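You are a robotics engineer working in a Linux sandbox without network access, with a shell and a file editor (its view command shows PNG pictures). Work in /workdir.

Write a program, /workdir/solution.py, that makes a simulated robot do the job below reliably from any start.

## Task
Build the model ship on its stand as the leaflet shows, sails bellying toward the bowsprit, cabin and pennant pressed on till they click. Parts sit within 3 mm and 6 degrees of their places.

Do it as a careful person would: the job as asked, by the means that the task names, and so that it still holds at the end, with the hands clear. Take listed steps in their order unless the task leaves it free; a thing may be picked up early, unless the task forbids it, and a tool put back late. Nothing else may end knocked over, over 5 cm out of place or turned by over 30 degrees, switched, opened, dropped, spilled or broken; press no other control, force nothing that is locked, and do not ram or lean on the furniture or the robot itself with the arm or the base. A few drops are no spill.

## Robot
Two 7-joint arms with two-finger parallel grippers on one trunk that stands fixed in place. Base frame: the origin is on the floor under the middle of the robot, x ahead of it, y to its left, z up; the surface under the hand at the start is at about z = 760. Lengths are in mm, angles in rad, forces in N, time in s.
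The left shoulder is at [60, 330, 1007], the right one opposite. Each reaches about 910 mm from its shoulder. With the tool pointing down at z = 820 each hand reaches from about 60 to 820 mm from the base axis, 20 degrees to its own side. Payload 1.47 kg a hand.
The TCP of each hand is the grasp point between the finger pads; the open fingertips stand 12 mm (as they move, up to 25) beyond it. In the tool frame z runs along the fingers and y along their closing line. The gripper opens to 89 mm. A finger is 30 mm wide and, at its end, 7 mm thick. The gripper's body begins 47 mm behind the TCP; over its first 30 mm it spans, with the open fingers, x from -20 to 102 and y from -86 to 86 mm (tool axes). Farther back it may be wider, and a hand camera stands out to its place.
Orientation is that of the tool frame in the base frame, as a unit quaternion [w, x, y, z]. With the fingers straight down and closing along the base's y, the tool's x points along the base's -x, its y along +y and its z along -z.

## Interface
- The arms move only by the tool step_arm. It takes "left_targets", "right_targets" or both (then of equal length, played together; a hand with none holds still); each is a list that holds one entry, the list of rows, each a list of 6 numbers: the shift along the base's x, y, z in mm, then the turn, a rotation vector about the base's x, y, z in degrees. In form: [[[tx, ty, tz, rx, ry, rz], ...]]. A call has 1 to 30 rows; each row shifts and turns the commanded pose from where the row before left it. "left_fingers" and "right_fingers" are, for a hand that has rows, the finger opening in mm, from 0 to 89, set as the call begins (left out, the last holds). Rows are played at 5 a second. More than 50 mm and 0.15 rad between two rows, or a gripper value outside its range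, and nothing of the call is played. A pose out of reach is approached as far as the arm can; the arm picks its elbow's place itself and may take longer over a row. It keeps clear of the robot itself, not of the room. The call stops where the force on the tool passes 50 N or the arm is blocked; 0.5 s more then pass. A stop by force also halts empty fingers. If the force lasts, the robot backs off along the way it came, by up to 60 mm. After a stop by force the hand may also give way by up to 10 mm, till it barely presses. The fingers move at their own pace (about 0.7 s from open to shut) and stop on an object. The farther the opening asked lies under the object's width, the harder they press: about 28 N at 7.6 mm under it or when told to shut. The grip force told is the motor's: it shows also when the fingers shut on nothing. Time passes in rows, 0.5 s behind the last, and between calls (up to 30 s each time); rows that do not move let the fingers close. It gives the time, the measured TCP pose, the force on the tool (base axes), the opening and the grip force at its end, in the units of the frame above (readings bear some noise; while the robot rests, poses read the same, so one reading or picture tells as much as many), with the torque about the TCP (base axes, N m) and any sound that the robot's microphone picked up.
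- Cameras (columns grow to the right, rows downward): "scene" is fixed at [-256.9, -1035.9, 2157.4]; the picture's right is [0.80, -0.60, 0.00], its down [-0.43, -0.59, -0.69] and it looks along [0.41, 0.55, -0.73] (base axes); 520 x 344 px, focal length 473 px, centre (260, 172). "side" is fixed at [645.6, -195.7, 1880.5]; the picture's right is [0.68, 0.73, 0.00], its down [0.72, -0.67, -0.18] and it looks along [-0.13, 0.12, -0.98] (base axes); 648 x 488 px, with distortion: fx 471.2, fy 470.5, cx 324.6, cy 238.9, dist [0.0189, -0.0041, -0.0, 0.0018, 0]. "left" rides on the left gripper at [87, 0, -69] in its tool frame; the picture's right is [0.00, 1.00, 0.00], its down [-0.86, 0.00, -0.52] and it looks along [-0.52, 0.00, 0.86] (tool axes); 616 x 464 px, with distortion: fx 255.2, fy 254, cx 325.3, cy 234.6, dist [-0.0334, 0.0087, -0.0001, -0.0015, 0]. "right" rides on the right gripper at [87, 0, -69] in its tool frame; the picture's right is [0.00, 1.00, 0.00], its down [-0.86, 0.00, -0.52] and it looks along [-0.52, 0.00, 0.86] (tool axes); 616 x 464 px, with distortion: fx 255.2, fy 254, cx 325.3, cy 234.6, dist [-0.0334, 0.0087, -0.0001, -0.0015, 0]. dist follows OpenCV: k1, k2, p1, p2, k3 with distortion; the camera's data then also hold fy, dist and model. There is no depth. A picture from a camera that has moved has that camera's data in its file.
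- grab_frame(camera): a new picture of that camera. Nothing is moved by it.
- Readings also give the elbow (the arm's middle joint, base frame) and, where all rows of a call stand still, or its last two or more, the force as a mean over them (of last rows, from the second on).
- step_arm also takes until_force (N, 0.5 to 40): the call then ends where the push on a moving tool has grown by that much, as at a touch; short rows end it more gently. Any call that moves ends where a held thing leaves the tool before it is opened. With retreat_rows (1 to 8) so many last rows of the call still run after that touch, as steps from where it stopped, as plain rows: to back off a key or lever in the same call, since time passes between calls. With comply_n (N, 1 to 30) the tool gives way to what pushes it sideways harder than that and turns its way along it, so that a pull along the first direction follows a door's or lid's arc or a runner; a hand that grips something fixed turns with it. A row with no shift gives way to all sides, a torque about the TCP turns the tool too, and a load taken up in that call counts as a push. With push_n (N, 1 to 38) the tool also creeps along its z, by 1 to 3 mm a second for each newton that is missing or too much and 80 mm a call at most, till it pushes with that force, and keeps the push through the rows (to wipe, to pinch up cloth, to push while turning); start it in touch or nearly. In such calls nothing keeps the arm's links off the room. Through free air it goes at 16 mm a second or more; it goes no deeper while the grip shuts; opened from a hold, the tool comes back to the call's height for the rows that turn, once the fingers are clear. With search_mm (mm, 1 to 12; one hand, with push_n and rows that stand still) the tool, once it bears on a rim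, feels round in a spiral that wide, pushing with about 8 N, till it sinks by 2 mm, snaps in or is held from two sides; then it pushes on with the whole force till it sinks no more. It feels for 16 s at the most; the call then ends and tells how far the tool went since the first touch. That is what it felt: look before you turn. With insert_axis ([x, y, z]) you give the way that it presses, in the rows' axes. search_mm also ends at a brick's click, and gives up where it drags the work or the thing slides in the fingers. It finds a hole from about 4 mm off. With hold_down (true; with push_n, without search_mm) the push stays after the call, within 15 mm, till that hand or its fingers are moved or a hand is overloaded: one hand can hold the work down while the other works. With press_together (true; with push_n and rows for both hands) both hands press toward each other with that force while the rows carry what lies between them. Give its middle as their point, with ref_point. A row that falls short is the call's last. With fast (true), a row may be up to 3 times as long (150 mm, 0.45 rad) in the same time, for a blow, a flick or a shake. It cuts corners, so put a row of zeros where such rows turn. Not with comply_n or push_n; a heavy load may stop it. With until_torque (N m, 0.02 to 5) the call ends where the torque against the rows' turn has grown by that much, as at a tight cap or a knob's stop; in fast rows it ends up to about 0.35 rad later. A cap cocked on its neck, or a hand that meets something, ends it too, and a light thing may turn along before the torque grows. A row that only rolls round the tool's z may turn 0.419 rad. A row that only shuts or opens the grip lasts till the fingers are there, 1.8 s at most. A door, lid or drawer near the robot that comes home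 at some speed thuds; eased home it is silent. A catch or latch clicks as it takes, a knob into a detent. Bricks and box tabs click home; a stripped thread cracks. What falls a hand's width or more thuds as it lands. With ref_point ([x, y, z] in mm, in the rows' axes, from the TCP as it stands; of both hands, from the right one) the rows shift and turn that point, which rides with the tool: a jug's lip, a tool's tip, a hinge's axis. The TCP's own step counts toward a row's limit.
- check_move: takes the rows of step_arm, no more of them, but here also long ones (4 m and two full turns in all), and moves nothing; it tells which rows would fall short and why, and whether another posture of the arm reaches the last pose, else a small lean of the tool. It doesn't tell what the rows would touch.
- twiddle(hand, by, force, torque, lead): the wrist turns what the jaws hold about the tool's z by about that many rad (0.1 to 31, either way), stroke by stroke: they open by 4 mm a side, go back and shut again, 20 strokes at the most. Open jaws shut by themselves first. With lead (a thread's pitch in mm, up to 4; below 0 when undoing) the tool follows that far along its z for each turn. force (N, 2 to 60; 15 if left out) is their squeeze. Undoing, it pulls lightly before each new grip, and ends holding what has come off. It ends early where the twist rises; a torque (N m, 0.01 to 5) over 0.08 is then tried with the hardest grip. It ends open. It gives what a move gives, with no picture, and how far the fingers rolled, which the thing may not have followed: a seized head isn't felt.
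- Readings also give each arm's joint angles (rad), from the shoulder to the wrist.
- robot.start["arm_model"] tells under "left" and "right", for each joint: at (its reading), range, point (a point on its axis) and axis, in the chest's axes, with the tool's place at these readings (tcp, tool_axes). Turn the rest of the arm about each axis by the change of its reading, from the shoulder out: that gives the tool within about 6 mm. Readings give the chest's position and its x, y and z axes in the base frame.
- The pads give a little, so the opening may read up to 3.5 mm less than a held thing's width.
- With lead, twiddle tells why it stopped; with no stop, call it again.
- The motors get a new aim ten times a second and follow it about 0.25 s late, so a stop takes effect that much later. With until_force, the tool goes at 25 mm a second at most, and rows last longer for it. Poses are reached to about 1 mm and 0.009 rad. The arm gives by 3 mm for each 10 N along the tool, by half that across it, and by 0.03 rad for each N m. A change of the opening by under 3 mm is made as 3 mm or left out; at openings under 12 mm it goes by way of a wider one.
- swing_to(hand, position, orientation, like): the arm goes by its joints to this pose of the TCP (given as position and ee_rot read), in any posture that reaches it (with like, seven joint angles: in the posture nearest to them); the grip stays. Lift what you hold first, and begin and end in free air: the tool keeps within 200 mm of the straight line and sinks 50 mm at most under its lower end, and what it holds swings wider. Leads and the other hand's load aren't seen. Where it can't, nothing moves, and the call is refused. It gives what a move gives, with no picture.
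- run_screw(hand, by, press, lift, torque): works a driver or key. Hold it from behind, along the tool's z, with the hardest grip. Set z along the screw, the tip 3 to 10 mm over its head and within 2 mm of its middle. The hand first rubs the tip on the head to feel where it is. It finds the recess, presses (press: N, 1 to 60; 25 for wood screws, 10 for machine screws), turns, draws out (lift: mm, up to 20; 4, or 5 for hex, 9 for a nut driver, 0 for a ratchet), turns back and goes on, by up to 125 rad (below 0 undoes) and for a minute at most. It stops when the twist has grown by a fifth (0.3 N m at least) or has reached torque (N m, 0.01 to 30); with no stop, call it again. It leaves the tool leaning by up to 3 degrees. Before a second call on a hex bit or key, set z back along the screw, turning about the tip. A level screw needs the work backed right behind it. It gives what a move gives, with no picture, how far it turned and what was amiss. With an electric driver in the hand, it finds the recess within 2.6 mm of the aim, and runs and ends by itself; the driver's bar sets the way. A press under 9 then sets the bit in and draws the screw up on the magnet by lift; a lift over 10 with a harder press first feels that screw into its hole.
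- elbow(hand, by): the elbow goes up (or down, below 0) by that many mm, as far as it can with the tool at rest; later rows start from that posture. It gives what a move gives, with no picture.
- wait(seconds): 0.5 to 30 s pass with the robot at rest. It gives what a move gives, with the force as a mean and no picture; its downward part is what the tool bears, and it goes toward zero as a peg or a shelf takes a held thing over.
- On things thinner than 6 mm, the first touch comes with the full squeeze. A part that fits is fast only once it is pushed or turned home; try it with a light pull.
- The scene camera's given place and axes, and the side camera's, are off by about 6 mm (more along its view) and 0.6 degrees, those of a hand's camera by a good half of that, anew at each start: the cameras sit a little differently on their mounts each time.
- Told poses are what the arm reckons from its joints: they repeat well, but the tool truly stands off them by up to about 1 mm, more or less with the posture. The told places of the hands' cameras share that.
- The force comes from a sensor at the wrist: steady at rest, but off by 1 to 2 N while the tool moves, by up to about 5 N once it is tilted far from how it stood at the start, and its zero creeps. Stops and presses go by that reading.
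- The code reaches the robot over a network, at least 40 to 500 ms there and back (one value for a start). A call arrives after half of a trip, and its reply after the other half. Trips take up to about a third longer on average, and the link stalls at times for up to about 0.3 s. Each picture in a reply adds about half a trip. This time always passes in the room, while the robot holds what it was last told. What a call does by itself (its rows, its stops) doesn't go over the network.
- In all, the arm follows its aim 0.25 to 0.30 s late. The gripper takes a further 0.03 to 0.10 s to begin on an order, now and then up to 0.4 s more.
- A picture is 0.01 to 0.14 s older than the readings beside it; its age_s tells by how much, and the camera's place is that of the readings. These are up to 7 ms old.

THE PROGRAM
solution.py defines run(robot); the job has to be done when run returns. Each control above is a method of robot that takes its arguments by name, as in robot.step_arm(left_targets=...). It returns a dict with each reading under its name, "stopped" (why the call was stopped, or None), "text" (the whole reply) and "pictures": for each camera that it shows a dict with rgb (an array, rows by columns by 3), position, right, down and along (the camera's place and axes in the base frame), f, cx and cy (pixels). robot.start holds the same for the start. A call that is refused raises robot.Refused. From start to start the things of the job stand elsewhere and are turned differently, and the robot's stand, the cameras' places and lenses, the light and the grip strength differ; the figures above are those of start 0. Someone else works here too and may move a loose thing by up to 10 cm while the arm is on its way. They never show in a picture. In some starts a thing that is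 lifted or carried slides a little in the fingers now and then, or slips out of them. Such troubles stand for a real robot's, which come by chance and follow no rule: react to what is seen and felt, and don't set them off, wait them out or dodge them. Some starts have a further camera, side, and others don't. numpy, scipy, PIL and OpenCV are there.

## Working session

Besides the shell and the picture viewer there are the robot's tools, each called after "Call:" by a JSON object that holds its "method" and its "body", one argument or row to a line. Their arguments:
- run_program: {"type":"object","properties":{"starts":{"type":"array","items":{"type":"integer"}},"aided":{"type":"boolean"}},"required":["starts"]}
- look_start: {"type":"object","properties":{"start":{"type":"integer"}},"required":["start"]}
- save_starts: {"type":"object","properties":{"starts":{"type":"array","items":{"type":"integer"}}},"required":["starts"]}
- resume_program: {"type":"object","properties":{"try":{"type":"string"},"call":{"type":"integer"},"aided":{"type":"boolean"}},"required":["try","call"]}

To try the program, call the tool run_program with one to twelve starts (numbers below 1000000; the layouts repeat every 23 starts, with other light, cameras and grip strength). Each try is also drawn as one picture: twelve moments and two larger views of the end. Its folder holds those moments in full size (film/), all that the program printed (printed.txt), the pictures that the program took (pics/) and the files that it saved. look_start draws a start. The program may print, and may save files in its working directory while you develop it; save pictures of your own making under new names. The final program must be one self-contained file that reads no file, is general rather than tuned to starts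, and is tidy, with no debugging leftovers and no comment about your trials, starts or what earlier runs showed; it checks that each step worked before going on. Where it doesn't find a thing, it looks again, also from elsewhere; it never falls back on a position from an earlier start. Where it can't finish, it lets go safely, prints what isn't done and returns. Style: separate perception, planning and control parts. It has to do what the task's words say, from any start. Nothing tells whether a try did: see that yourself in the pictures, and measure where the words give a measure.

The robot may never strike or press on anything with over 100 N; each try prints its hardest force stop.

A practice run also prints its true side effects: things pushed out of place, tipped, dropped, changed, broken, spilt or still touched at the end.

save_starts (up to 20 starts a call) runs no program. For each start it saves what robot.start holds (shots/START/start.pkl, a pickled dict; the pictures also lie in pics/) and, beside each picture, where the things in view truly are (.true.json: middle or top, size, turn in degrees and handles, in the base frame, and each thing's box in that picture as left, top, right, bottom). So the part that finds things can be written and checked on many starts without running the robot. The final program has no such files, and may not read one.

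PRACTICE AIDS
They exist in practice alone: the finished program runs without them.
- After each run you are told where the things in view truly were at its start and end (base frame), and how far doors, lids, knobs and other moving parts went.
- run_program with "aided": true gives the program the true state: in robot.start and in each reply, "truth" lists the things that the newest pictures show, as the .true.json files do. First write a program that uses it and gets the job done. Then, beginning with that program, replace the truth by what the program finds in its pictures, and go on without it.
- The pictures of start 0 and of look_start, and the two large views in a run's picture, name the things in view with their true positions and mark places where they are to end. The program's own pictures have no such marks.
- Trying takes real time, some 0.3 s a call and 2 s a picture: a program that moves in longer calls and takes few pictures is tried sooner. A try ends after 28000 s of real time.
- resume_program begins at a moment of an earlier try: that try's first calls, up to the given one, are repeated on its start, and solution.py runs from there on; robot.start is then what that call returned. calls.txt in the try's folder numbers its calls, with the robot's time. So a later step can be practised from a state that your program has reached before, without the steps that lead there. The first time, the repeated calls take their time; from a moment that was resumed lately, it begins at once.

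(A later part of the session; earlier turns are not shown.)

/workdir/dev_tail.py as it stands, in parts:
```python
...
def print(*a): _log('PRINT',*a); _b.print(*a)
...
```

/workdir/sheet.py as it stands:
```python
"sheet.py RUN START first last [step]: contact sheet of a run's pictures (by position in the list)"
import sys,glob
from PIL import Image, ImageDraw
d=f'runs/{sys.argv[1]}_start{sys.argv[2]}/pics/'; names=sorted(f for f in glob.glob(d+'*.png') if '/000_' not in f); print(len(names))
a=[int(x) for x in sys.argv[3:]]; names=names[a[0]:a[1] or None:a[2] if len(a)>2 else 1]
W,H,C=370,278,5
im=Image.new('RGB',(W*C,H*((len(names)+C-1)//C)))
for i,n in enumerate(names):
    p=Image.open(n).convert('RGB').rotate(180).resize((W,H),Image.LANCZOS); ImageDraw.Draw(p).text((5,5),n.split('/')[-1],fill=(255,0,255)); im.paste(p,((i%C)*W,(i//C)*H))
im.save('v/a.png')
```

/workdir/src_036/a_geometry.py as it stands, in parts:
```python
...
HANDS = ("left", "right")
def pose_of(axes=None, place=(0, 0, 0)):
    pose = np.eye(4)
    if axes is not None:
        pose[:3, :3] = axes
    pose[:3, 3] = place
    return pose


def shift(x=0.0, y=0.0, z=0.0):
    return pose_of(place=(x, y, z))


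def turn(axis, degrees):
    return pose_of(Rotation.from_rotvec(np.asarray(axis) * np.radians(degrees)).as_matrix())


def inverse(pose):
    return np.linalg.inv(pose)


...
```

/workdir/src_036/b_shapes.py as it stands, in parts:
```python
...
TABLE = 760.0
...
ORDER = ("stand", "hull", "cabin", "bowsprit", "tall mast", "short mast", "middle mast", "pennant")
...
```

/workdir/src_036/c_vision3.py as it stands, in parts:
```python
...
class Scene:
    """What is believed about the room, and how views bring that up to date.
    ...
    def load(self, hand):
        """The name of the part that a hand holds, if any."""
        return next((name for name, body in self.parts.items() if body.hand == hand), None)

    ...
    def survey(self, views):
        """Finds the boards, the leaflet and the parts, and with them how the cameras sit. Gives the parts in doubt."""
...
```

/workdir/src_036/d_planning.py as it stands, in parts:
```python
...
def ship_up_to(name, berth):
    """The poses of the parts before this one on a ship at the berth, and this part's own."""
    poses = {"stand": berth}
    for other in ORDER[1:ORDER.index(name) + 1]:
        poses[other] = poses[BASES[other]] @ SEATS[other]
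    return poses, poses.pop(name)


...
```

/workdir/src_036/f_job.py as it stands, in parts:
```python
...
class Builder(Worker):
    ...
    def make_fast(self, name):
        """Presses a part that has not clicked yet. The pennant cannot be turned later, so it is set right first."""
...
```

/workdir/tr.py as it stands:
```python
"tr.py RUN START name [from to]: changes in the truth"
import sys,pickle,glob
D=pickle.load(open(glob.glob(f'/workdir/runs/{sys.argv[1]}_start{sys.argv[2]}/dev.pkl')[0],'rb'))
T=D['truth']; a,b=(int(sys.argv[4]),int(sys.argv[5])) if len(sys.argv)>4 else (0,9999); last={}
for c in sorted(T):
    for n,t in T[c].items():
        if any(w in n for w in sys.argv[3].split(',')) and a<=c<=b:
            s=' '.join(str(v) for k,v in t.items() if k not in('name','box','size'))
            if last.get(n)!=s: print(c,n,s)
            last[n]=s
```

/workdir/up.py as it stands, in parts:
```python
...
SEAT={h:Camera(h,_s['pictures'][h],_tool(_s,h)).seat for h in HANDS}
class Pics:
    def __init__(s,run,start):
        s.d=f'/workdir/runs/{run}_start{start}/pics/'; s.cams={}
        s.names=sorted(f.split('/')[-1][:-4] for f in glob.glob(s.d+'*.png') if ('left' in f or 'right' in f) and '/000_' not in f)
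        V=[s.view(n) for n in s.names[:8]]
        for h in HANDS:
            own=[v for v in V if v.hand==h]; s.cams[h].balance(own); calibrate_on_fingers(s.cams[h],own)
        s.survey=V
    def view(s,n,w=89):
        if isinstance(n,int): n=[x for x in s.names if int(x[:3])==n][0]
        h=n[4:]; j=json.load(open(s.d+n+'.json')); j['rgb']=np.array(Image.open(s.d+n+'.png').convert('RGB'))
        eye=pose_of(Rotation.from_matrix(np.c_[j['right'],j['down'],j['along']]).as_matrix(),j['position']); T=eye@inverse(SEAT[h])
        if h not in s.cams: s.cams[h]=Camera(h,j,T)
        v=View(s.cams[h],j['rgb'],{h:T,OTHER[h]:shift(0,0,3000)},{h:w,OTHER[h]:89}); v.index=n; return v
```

```bash
cd /workdir && python3 - <<'EOF'
import glob
pics=sorted((f.split('/')[-1] for f in glob.glob('runs/036_start110/pics/*.png') if '/000_' not in f),key=lambda n:int(n.split('_')[0]))
L=[l.split() for l in open('runs/036_start110/calls.txt')]
k=0; out=[]
for l in L:
    if l[-1]=='grab_frame': out.append('%d:c%s:%ss:%s'%(k,l[0],l[1].split('.')[0],pics[k][:-4].replace('_left','L').replace('_right','R'))); k+=1
print(len(out)); print(' '.join(out[95:200]))
EOF
sed -i "s/if '\/000_' not in f);/if '\/000_' not in f); names.sort(key=lambda n:int(n.split('\/')[-1].split('_')[0]));/" sheet.py; python3 sheet.py 036 110 110 140
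```

```text
263
95:c511:898s:562L 96:c519:915s:570L 97:c531:943s:583L 98:c534:946s:586L 99:c537:952s:589L 100:c547:972s:599L 101:c550:975s:602L 102:c553:978s:605L 103:c565:1008s:618R 104:c568:1011s:621R 105:c571:1014s:624R 106:c578:1028s:631R 107:c592:1059s:646L 108:c595:1063s:649L 109:c598:1066s:652L 110:c606:1082s:660L 111:c617:1113s:672L 112:c620:1116s:675L 113:c623:1119s:678L 114:c626:1126s:681L 115:c636:1147s:691L 116:c639:1150s:694L 117:c642:1153s:697L 118:c652:1184s:708L 119:c655:1187s:711L 120:c658:1190s:714L 121:c665:1205s:721L 122:c672:1216s:728L 123:c676:1222s:732L 124:c681:1230s:737L 125:c690:1255s:747L 126:c693:1259s:750L 127:c696:1262s:753L 128:c703:1276s:760L 129:c710:1287s:767L 130:c713:1290s:770L 131:c716:1299s:773L 132:c728:1326s:786L 133:c731:1329s:789L 134:c743:1355s:801R 135:c746:1358s:804R 136:c749:1361s:807R 137:c779:1407s:838R 138:c782:1410s:841R 139:c785:1414s:844R 140:c798:1437s:857L 141:c801:1441s:860L 142:c804:1444s:863L 143:c817:1472s:877L 144:c820:1475s:880L 145:c823:1478s:883L 146:c835:1504s:895R 147:c838:1508s:898R 148:c841:1511s:901R 149:c879:1569s:940R 150:c882:1572s:943R 151:c885:1576s:946R 152:c897:1603s:958L 153:c900:1607s:961L 154:c903:1610s:964L 155:c916:1636s:978L 156:c919:1640s:981L 157:c922:1643s:984L 158:c934:1668s:996R 159:c937:1671s:999R 160:c940:1674s:1002R 161:c986:1739s:1049R 162:c989:1742s:1052R 163:c992:1745s:1055R 164:c1004:1769s:1067L 165:c1007:1773s:1070L 166:c1010:1776s:1073L 167:c1023:1803s:1087L 168:c1026:1806s:1090L 169:c1029:1809s:1093L 170:c1037:1845s:1101R 171:c1045:1862s:1109R 172:c1049:1867s:1113R 173:c1053:1892s:1117R 174:c1060:1906s:1125R 175:c1067:1919s:1132R 176:c1080:1963s:1145R 177:c1083:1967s:1148R 178:c1086:1970s:1151R 179:c1093:1984s:1158R 180:c1111:2032s:1177L 181:c1114:2036s:1180L 182:c1117:2039s:1183L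 183:c1125:2056s:1191L 184:c1143:2106s:1209L 185:c1146:2109s:1212L 186:c1149:2123s:1216L 187:c1159:2143s:1226L 188:c1162:2147s:1229L 189:c1165:2150s:1232L 190:c1175:2174s:1242R 191:c1183:2190s:1250R 192:c1186:2194s:1253R 193:c1190:2210s:1257R 194:c1197:2225s:1264R 195:c1200:2229s:1267R 196:c1207:2246s:1275R 197:c1210:2263s:1278R 198:c1216:2274s:1284R 199:c1222:2285s:1290R
263
```

View /workdir/v/a.png

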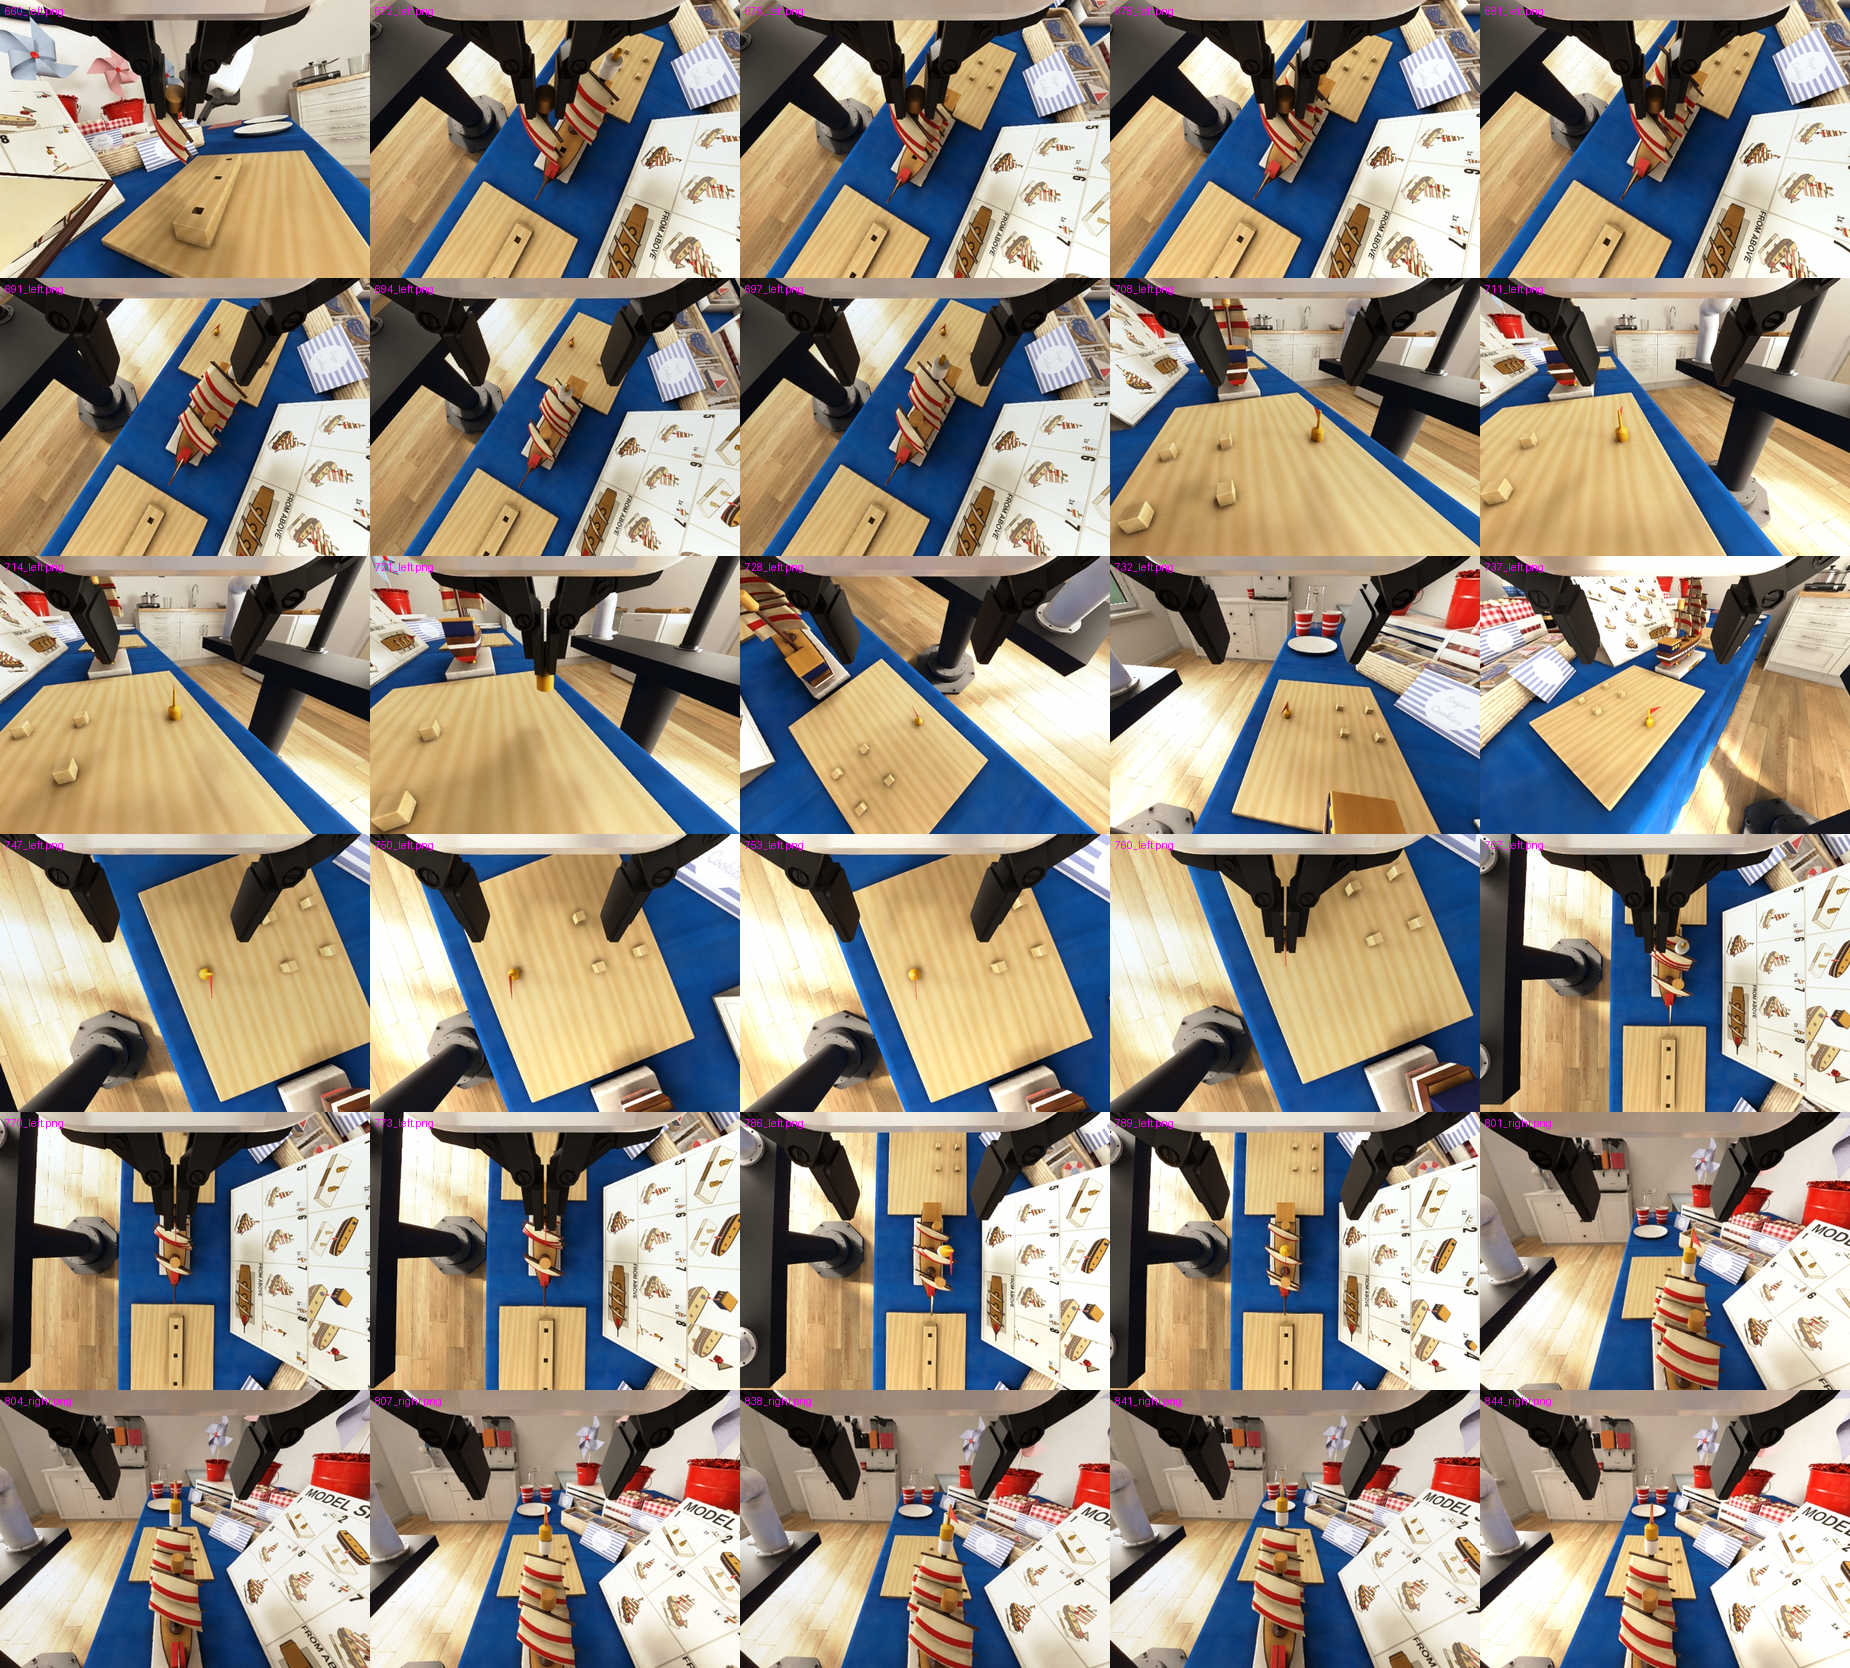

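```bash
cd /workdir && python3 sheet.py 036 110 140 195 2; export OMP_NUM_THREADS=1 OPENBLAS_NUM_THREADS=1; cat > t56.py <<'EOF'
from up import *
P=Pics('036',110)
for n in P.names:
    if 760<=int(n.split('_')[0])<=1132 and n.endswith('t'):
        j=json.load(open(P.d+n+'.json')); h=n.split('_')[1]
        T=pose_of(Rotation.from_matrix(np.c_[j['right'],j['down'],j['along']]).as_matrix(),j['position'])@inverse(SEAT[h])
        if int(n.split('_')[0]) in (773,789,807,844,863,883,901,946,964,984,1002,1055,1073,1093): print(n,T[:3,3],T[:3,2],T[:3,1])
EOF
sed -i "s/s.names=sorted(f.split('\/')\[-1\]\[:-4\] for f in glob.glob(s.d+'\*.png') if ('left' in f or 'right' in f) and '\/000_' not in f)/s.names=sorted((f.split('\/')[-1][:-4] for f in glob.glob(s.d+'*.png') if ('left' in f or 'right' in f) and '\/000_' not in f),key=lambda n:int(n.split('_')[0]))/; s/int(x\[:3\])/int(x.split('_')[0])/; s/h=n\[4:\]/h=n.split('_')[1]/" up.py; python3 t56.py; sed -n 749,780p runs/036_start110/calls.txt | awk '{printf "%s:%s:%s ",$1,$2,substr($4,1,3)}'
```

```text
263
773_left [ 667.38   -8.61 1087.39] [ 0.01 -0.5  -0.87] [-1.   -0.01 -0.  ]
789_left [ 666.     24.26 1124.68] [ 0.01 -0.5  -0.87] [-1.   -0.01 -0.  ]
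807_right [ 665.92  -55.9  1104.3 ] [ 0.02  0.5  -0.87] [-1.    0.04 -0.01]
844_right [ 672.56  -52.81 1099.96] [ 0.01  0.51 -0.86] [-1.   -0.02 -0.02]
863_left [ 652.21   -8.51 1091.71] [ 0.24 -0.11 -0.97] [-0.44 -0.9  -0.  ]
883_left [ 651.2    -8.36 1092.47] [ 0.23 -0.12 -0.97] [-0.49 -0.87 -0.01]
901_right [ 664.57  -57.43 1105.08] [ 0.05  0.5  -0.87] [-1.    0.08 -0.01]
946_right [ 668.45  -63.59 1098.11] [ 0.02  0.52 -0.85] [-1.   -0.   -0.03]
964_left [ 652.83  -10.1  1092.71] [ 0.24 -0.1  -0.97] [-0.42 -0.91 -0.01]
984_left [ 653.6    -7.94 1091.59] [ 0.23 -0.13 -0.96] [-0.5  -0.87 -0.  ]
1002_right [ 667.5   -58.88 1105.35] [ 0.02  0.51 -0.86] [-1.    0.04 -0.  ]
1055_right [ 669.7   -57.49 1098.02] [ 0.03  0.52 -0.85] [-1.   -0.01 -0.03]
1073_left [ 652.8    -9.17 1093.26] [ 0.23 -0.11 -0.97] [-0.44 -0.9  -0.01]
1093_left [ 654.75   -8.54 1093.48] [ 0.23 -0.13 -0.97] [-0.5  -0.87 -0.  ]
749:1361.4:gra 750:1367.1:ste 751:1368.1:ste 752:1374.1:ste 753:1375.7:ste 754:1377.3:ste 755:1378.5:ste 756:1379.7:ste 757:1380.9:ste 758:1382.1:ste 759:1383.3:ste 760:1384.5:ste 761:1385.7:ste 762:1386.9:ste 763:1388.1:ste 764:1389.3:ste 765:1390.5:ste 766:1391.7:ste 767:1392.9:ste 768:1394.1:ste 769:1395.3:ste 770:1396.5:ste 771:1397.7:ste 772:1398.9:ste 773:1399.9:ste 774:1401.0:ste 775:1403.2:ste 776:1404.6:ste 777:1406.0:ste 778:1407.3:wai 779:1407.6:gra 780:1409.1:ste 
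```

View /workdir/v/a.png

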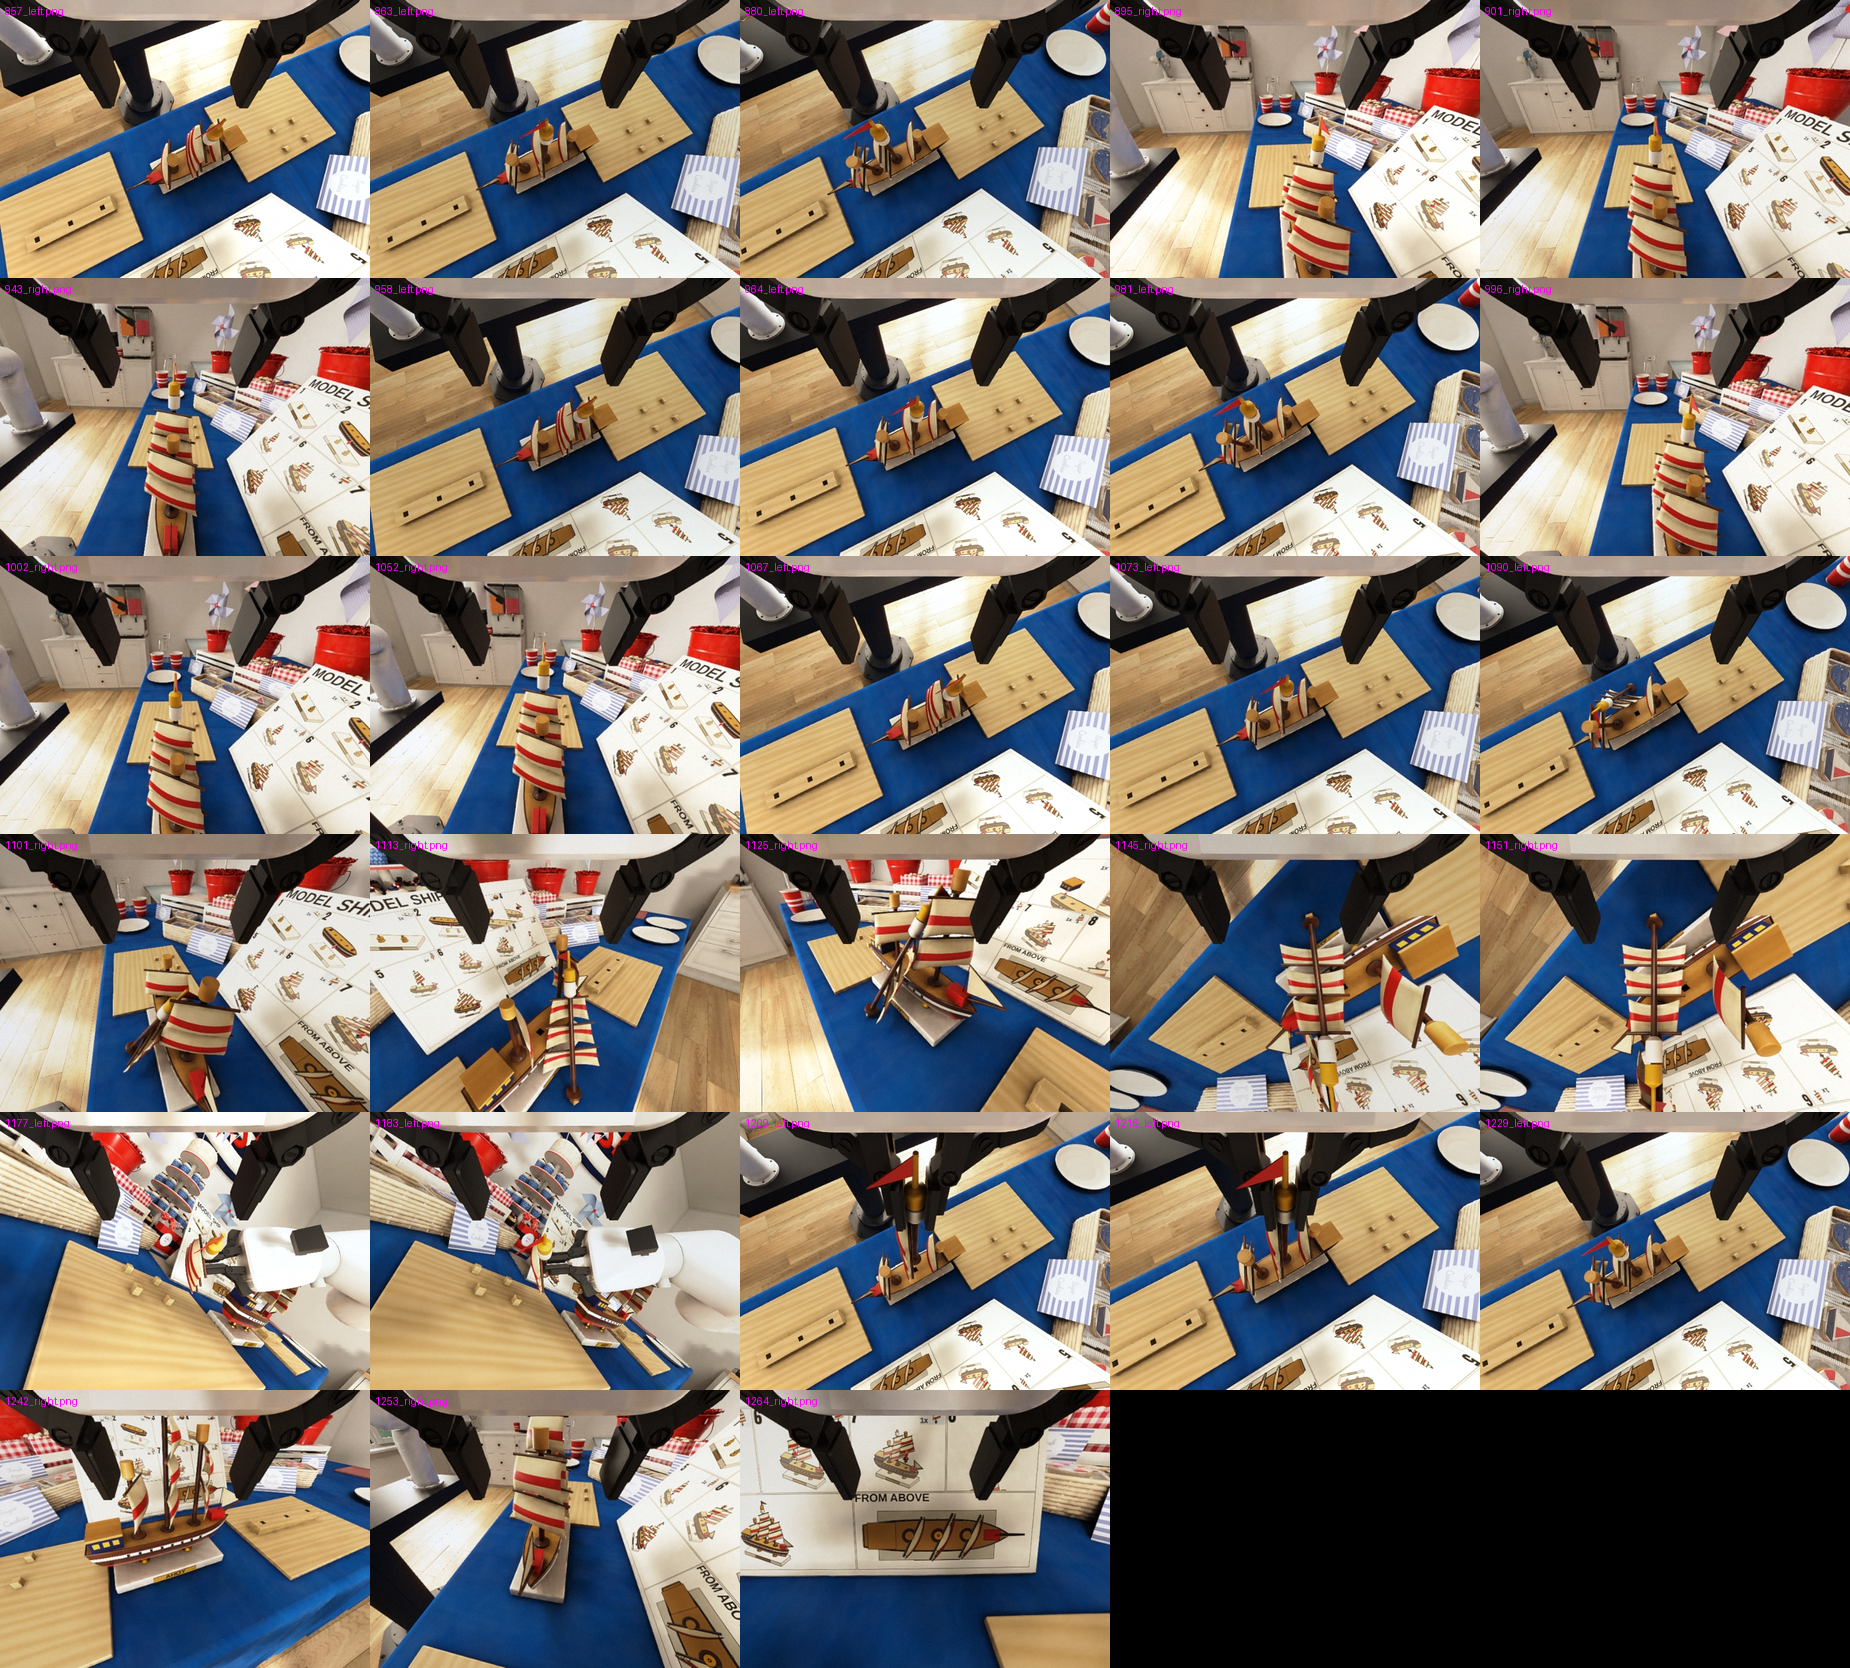

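Call:
{"method": "save_starts", "body": {
  "starts": [110,108]
}}

```text
shots/110: start.pkl, pics/000_scene.true.json, pics/000_right.true.json, pics/000_left.true.json, pics/000_side.true.json
shots/108: start.pkl, pics/000_scene.true.json, pics/000_right.true.json, pics/000_left.true.json, pics/000_side.true.json
```

```bash
cd /workdir && export OMP_NUM_THREADS=1 OPENBLAS_NUM_THREADS=1 && cat > fake.py <<'EOF'
"fake dev.pkl for an unaided run: whole ship at a berth"
from up import *
import sys
run,s,call,x,y=sys.argv[1],*map(int,sys.argv[2:6])
P=Pics(run,s); sc=Scene(); sc.survey(P.survey); st=pickle.load(open(f'shots/{s}/start.pkl','rb'))
st={k:v for k,v in st.items() if k!='pictures'}|{'pictures':{h:st['pictures'][h] for h in HANDS}}
berth=shift(x,y,TABLE)@turn(Z,-90); poses,seat=ship_up_to('pennant',berth); poses['pennant']=seat
S=dict(step='fake',parts={n:(p,None) for n,p in poses.items()},lost={},built=list(ORDER),boards=[b.pose for b in sc.boards],back=sc.back,berth=berth,grasps={},cams={h:(c.error,c.gain,None) for h,c in P.cams.items()},readings={},tried=[],book=[{'cabin'},Counter(),Counter(),Counter()])
pickle.dump(dict(start=st,states={call:S}),open(f'runs/{run}_start{s}/dev.pkl','wb'))
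EOF
python3 fake.py 036 110 732 668 -12; sed -n 714,734p runs/036_start110/calls.txt | awk '{printf "%s:%s:%s ",$1,$2,substr($4,1,3)}'; echo; python3 tr.py 026 31 pennant | tail -5;  python3 tr.py 026 33 pennant | tail -4; python3 tr.py 026 35 pennant | tail -4
cat > hook.py <<'EOF'
def _tr(b,tag):
    r=b.rig.robot.grab_frame(camera='scene'); print(tag,[(t['name'][:4],t['centre'],t['yaw'],t['tilt'],t['foot_top_z']) for t in r['truth'] if t['name'] in('pennant cap','tall mast')])
def _hook(b):
    _tr(b,'before'); b.make_fast('pennant'); _tr(b,'after'); raise SystemExit(str(b.clicked))
EOF
python3 mkres.py 036 110 732 hook.py
```

```text
714:1297.8:ste 715:1299.1:wai 716:1299.3:gra 717:1305.9:ste 718:1309.8:ste 719:1311.0:ste 720:1312.0:ste 721:1317.3:ste 722:1318.3:ste 723:1319.5:ste 724:1321.7:ste 725:1323.3:ste 726:1324.7:ste 727:1326.0:wai 728:1326.2:gra 729:1328.0:ste 730:1329.4:wai 731:1329.6:gra 732:1337.0:swi 733:1339.0:swi 734:1341.4:swi 
594 pennant cap [637.0, -43.0, 1044.0] -92.0 0 [1024.0, 1064.0]
595 pennant cap [637.0, -42.0, 1044.0] -92.0 0 [1024.0, 1064.0]
596 pennant cap [637.0, -42.0, 1043.0] -91.0 0 [1023.0, 1063.0]
597 pennant cap [636.0, -43.0, 1043.0] -91.0 0 [1023.0, 1063.0]
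598 pennant cap [637.0, -42.0, 1043.0] -91.0 0 [1023.0, 1063.0]
568 pennant cap [579.0, -51.0, 1044.0] -91.0 0 [1024.0, 1064.0]
575 pennant cap [579.0, -51.0, 1043.0] -91.0 0 [1023.0, 1063.0]
576 pennant cap [580.0, -51.0, 1043.0] -91.0 0 [1023.0, 1063.0]
577 pennant cap [579.0, -52.0, 1043.0] -91.0 0 [1023.0, 1063.0]
614 pennant cap [546.0, 43.0, 1044.0] -91.0 0 [1024.0, 1064.0]
617 pennant cap [546.0, 42.0, 1043.0] -91.0 0 [1023.0, 1063.0]
618 pennant cap [545.0, 41.0, 1043.0] -91.0 0 [1023.0, 1063.0]
619 pennant cap [546.0, 43.0, 1043.0] -91.0 0 [1023.0, 1063.0]
2833 solution.py
fake
```

Call:
{"method": "resume_program", "body": {
  "try": "036_start110",
  "call": 732,
  "aided": true
}}

```text
start 110: the program ran to its end; ended at 1424 s after 54 calls; force stops 0; side effects: none; picture: runs/038_start110/film.png
truly, at the start (base frame, mm): ship stand middle [645.0, 26.0, 784.0], turned 170.0 degrees; ship hull middle [725.0, 260.0, 796.0], turned -90.0 degrees; short mast middle [615.0, -218.0, 778.0], turned 74.0 degrees; tall mast middle [554.0, -335.0, 777.0], turned 54.0 degrees; middle mast middle [746.0, -351.0, 780.0], turned -70.0 degrees; bowsprit middle [605.0, 138.0, 799.0], turned 64.0 degrees; stern cabin middle [640.0, 352.0, 782.0], turned 64.0 degrees; pennant cap middle [585.0, 253.0, 789.0], turned -110.0 degrees; ship parts board middle [665.0, -355.0, 774.0], turned -90.0 degrees; ship parts board middle [665.0, 255.0, 771.0], turned -90.0 degrees
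truly, at the end (base frame, mm): ship stand middle [668.0, -12.0, 784.0], turned -90.0 degrees; ship hull middle [669.0, -12.0, 823.0], turned -90.0 degrees; short mast middle [664.0, 28.0, 888.0], turned -90.0 degrees; tall mast middle [665.0, -22.0, 928.0], turned -85.0 degrees; middle mast middle [665.0, -71.0, 905.0], turned -91.0 degrees; bowsprit middle [669.0, -129.0, 870.0], turned -90.0 degrees; stern cabin middle [668.0, 82.0, 853.0], turned -90.0 degrees; pennant cap middle [668.0, -24.0, 1044.0], turned -88.0 degrees; leaflet middle [930.0, -70.0, 893.0], turned -90.0 degrees; ship parts board middle [665.0, 255.0, 771.0], turned -90.0 degrees; ship parts board middle [665.0, -355.0, 774.0], turned -90.0 degrees
before [('tall', [664.0, -22.0, 928.0], -89.0, 0, [823.0, 1033.0]), ('penn', [667.0, -24.0, 1044.0], -92.0, 0, [1024.0, 1064.0])]
after [('tall', [665.0, -22.0, 928.0], -85.0, 0, [823.0, 1033.0]), ('penn', [668.0, -24.0, 1044.0], -88.0, 0, [1024.0, 1064.0])]
un(robot)
         ~~~~^^^^^^^
  File "solution.py", line 2828, in _run
    b.survey=lambda: _hook(b); b.build()
                               ~~~~~~~^^
  File "solution.py", line 2708, in build
    self.survey()
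    ~~~~~~~~~~~^^
  File "solution.py", line 2828, in <lambda>
    b.survey=lambda: _hook(b); b.build()
                     ~~~~~^^^
  File "solution.py", line 2833, in _hook
    _tr(b,'before'); b.make_fast('pennant'); _tr(b,'after'); raise SystemExit(str(b.clicked))
                                                             ^^^^^^^^^^^^^^^^^^^^^^^^^^^^^^^^
SystemExit: {'cabin'}
```

```bash
cd /workdir; d=$(ls -d runs/*_start110 | tail -1); echo $d; grep -v "^ *[0-9]* *[0-9]* *\. swing" $d/log.txt | cut -c1-190 | head -90
```

```text
runs/038_start110
732     0 PRINT before [('tall', [664.0, -22.0, 928.0], -89.0, 0, [823.0, 1033.0]), ('penn', [667.0, -24.0, 1044.0], -92.0, 0, [1024.0, 1064.0])]
732     0 MAKE_FAST pennant
732     0  STRAIGHTEN pennant 18
733  1341   . step_ L [ 667.7  187.1 1134.1] F [-0.2 -1.8  0.2] w 26.4 {'left_fingers': 26.8}   
736  1348   . step_ L [ 646.9   22.5 1103.4] F [-0.1 -1.5  0.1] w 88.8 {'left_fingers': 89.0}   
737  1350   . step_ L [ 681.9   43.2 1103.5] F [-0.2 -1.8  0.2] w 88.8    
740  1354   . step_ L [ 612.     2.9 1103. ] F [ 0.  -1.6 -0.1] w 88.8    
743  1356   . step_ L [ 646.1   22.6 1102.2] F [-0.1 -1.4  0.1] w 88.8    
745  1358   FIT0 review_mast v[0,1,2]  q0 0.70 best 0.70/514 n8 middle mast [0. 0. 0. 0. 0. 0.] 
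745  1358   FIT1 locate_ship v[0,1,2] True q0 0.71 best 0.71/438 n1 stand [-0.4  0.6  0.1 -0.  -0.1  0.5] 4s
745  1358   FIT2 measure v[0,1,2]  q0.79/184 q0.76/1106 pennant [-0.7  1.3  0.7  0.5  0.4 -0.3] tall mast [-0.4  0.4 -0.  -0.1  0.   0.8] stand [-0.2  0.3  0.5  0.1  0.1 -0.1] 2s
745  1358   JUDGE pennant True off seat [-0.6 -0.9  1.6 -1.2  1.2 -2.8]
746  1367   . step_ L [ 646.4   23.3 1103.2] F [-0.1 -1.8 -0.1] w 26.4 {'left_fingers': 26.8}   
747  1368   . step_ L [ 646.3   24.5 1102.7] F [ 0.  -1.5 -0.3] w 26.4    
748  1374   . step_ L [ 662.6   -4.9 1046.2] F [-0.3 -1.7 -0.2] w 26.4 {'until_force': 4.0}   
749  1375   . step_ L [ 662.7   -4.9 1046.3] F [-0.1 -1.6 -0.2] w 14.9 {'left_fingers': 0.0}   
750  1377   . step_ L [ 662.2   -5.7 1047.1] F [ 0.  -1.5 -0.1] w 14.9 {'until_force': 6.0}   
751  1378   . step_ L [ 662.2   -5.6 1046.2] F [-0.1 -1.5  0.2] w 14.9    
752  1379   . step_ L [ 662.2   -5.5 1046.2] F [-0.1 -1.4  1.8] w 14.9    
753  1380   . step_ L [ 662.2   -5.3 1046.1] F [ 0.  -1.6  3.4] w 14.9    
754  1382   . step_ L [ 662.3   -5.3 1046.1] F [-0.2 -1.5  4.4] w 14.9    
755  1383   . step_ L [ 662.4   -5.2 1046.1] F [-0.1 -1.4  5.4] w 14.9    
756  1384   . step_ L [ 662.6   -5.2 1046.1] F [-0.4 -1.3  6.4] w 14.9    
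757  1385   . step_ L [ 662.7   -5.2 1046.1] F [-0.6 -1.3  7.4] w 14.9    
758  1386   . step_ L [ 663.    -5.1 1046. ] F [-0.7 -1.   8.3] w 14.9    
759  1387   . step_ L [ 662.7   -4.8 1046. ] F [-0.2 -1.4  9. ] w 14.9    
760  1389   . step_ L [ 663.1   -5.  1046. ] F [-0.8 -1.3 10. ] w 14.9    
761  1390   . step_ L [ 662.6   -5.1 1045.9] F [-0.5 -1.3 11.3] w 14.9    
762  1391   . step_ L [ 663.2   -5.2 1045.9] F [-0.9 -1.3 11.8] w 14.9    
763  1392   . step_ L [ 662.9   -5.5 1045.8] F [-0.5 -1.1 12.9] w 14.9    
764  1394   . step_ L [ 663.    -5.1 1045.8] F [-0.6 -1.4 13.7] w 14.9    
765  1395   . step_ L [ 662.8   -5.4 1045.8] F [-0.6 -1.3 14.7] w 14.9    
766  1396   . step_ L [ 663.    -5.2 1045.7] F [-0.7 -1.3 15.5] w 14.9    
767  1397   . step_ L [ 663.    -5.8 1045.8] F [-0.8 -1.2 16.2] w 14.9    
768  1398   . step_ L [ 662.8   -5.2 1045.9] F [-0.4 -1.5 16.8] w 14.9    
769  1400   . step_ L [ 663.1   -5.7 1045.9] F [-0.8 -0.9 17.8] w 14.9    
770  1401   . step_ L [ 663.    -5.3 1045.9] F [-0.8 -1.2 17.5] w 14.9    
771  1402   . step_ L [ 662.9   -5.1 1045.9] F [-0.9 -1.3 19.4] w 14.9    
772  1403   . step_ L [ 662.8   -5.8 1045.7] F [-0.1 -0.9  2.5] w 14.9    
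773  1404   . step_ L [ 663.4   -6.6 1045.1] F [-0.3 -1.4  0.1] w 26.7 {'left_fingers': 26.8}   
774  1406   . step_ L [ 644.9   20.7 1099.9] F [-0.2 -1.7  0. ] w 26.7    
775  1408  . step_ L [ 644.8   20.4 1099.6] F [-0.3 -1.7 -0.2] w 88.4 {'left_fingers': 89.0}   
776  1409  . step_ L [ 679.4   40.6 1101. ] F [-0.6 -1.7  0. ] w 88.8    
779  1412  . step_ L [ 611.     0.3 1099.6] F [ 0.  -1.6  0. ] w 88.8    
782  1416  . step_ L [ 645.    19.9 1100.3] F [ 0.1 -1.7  0.2] w 88.8    
784  1417  FIT3 review_mast v[3,4,5]  q0 0.64 best 0.79/1147 n15 tall mast [ 0.7 -0.9 -0.8 -0.  -0.   3.6] 3s
784  1417  FIT4 review_mast v[3,4,5]  q0 0.69 best 0.71/518 n8 middle mast [0. 0. 0. 0. 0. 0.] 
784  1417  FIT5 locate_ship v[3,4,5] True q0 0.71 best 0.71/417 n1 stand [-0.7  0.2  0.6  0.1  0.   0.1] 5s
784  1417  FIT6 measure v[3,4,5]  q0.79/185 q0.79/1147 pennant [-0.3  0.4  0.4 -0.2 -0.1 -0.7] tall mast [-0.2  0.1  0.1  0.   0.1 -0. ] stand [ 0.3 -0.9 -1.  -0.1  0.  -0.2] 
784  1417  JUDGE pennant True off seat [-0.4 -0.5  1.5 -0.6  0.7 -2.9]
784  1417 PRINT after [('tall', [665.0, -22.0, 928.0], -85.0, 0, [823.0, 1033.0]), ('penn', [668.0, -24.0, 1044.0], -88.0, 0, [1024.0, 1064.0])]
784  1417 Traceback (most recent call last):
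  File "solution.py", line 2809, in run
    try: _run(robot)
         ~~~~^^^^^^^
  File "solution.py", line 2828, in _run
    b.survey=lambda: _hook(b); b.build()
                               ~~~~~~~^^
  File "solution.py", line 2708, in build
    self.survey()
    ~~~~~~~~~~~^^
  File "solution.py", line 2828, in <lambda>
    b.survey=lambda: _hook(b); b.build()
                     ~~~~~^^^
  File "solution.py", line 2833, in _hook
    _tr(b,'before'); b.make_fast('pennant'); _tr(b,'after'); raise SystemExit(str(b.clicked))
                                                             ^^^^^^^^^^^^^^^^^^^^^^^^^^^^^^^^
SystemExit: {'cabin'}

784  1417 cpu 18 MB 278
```

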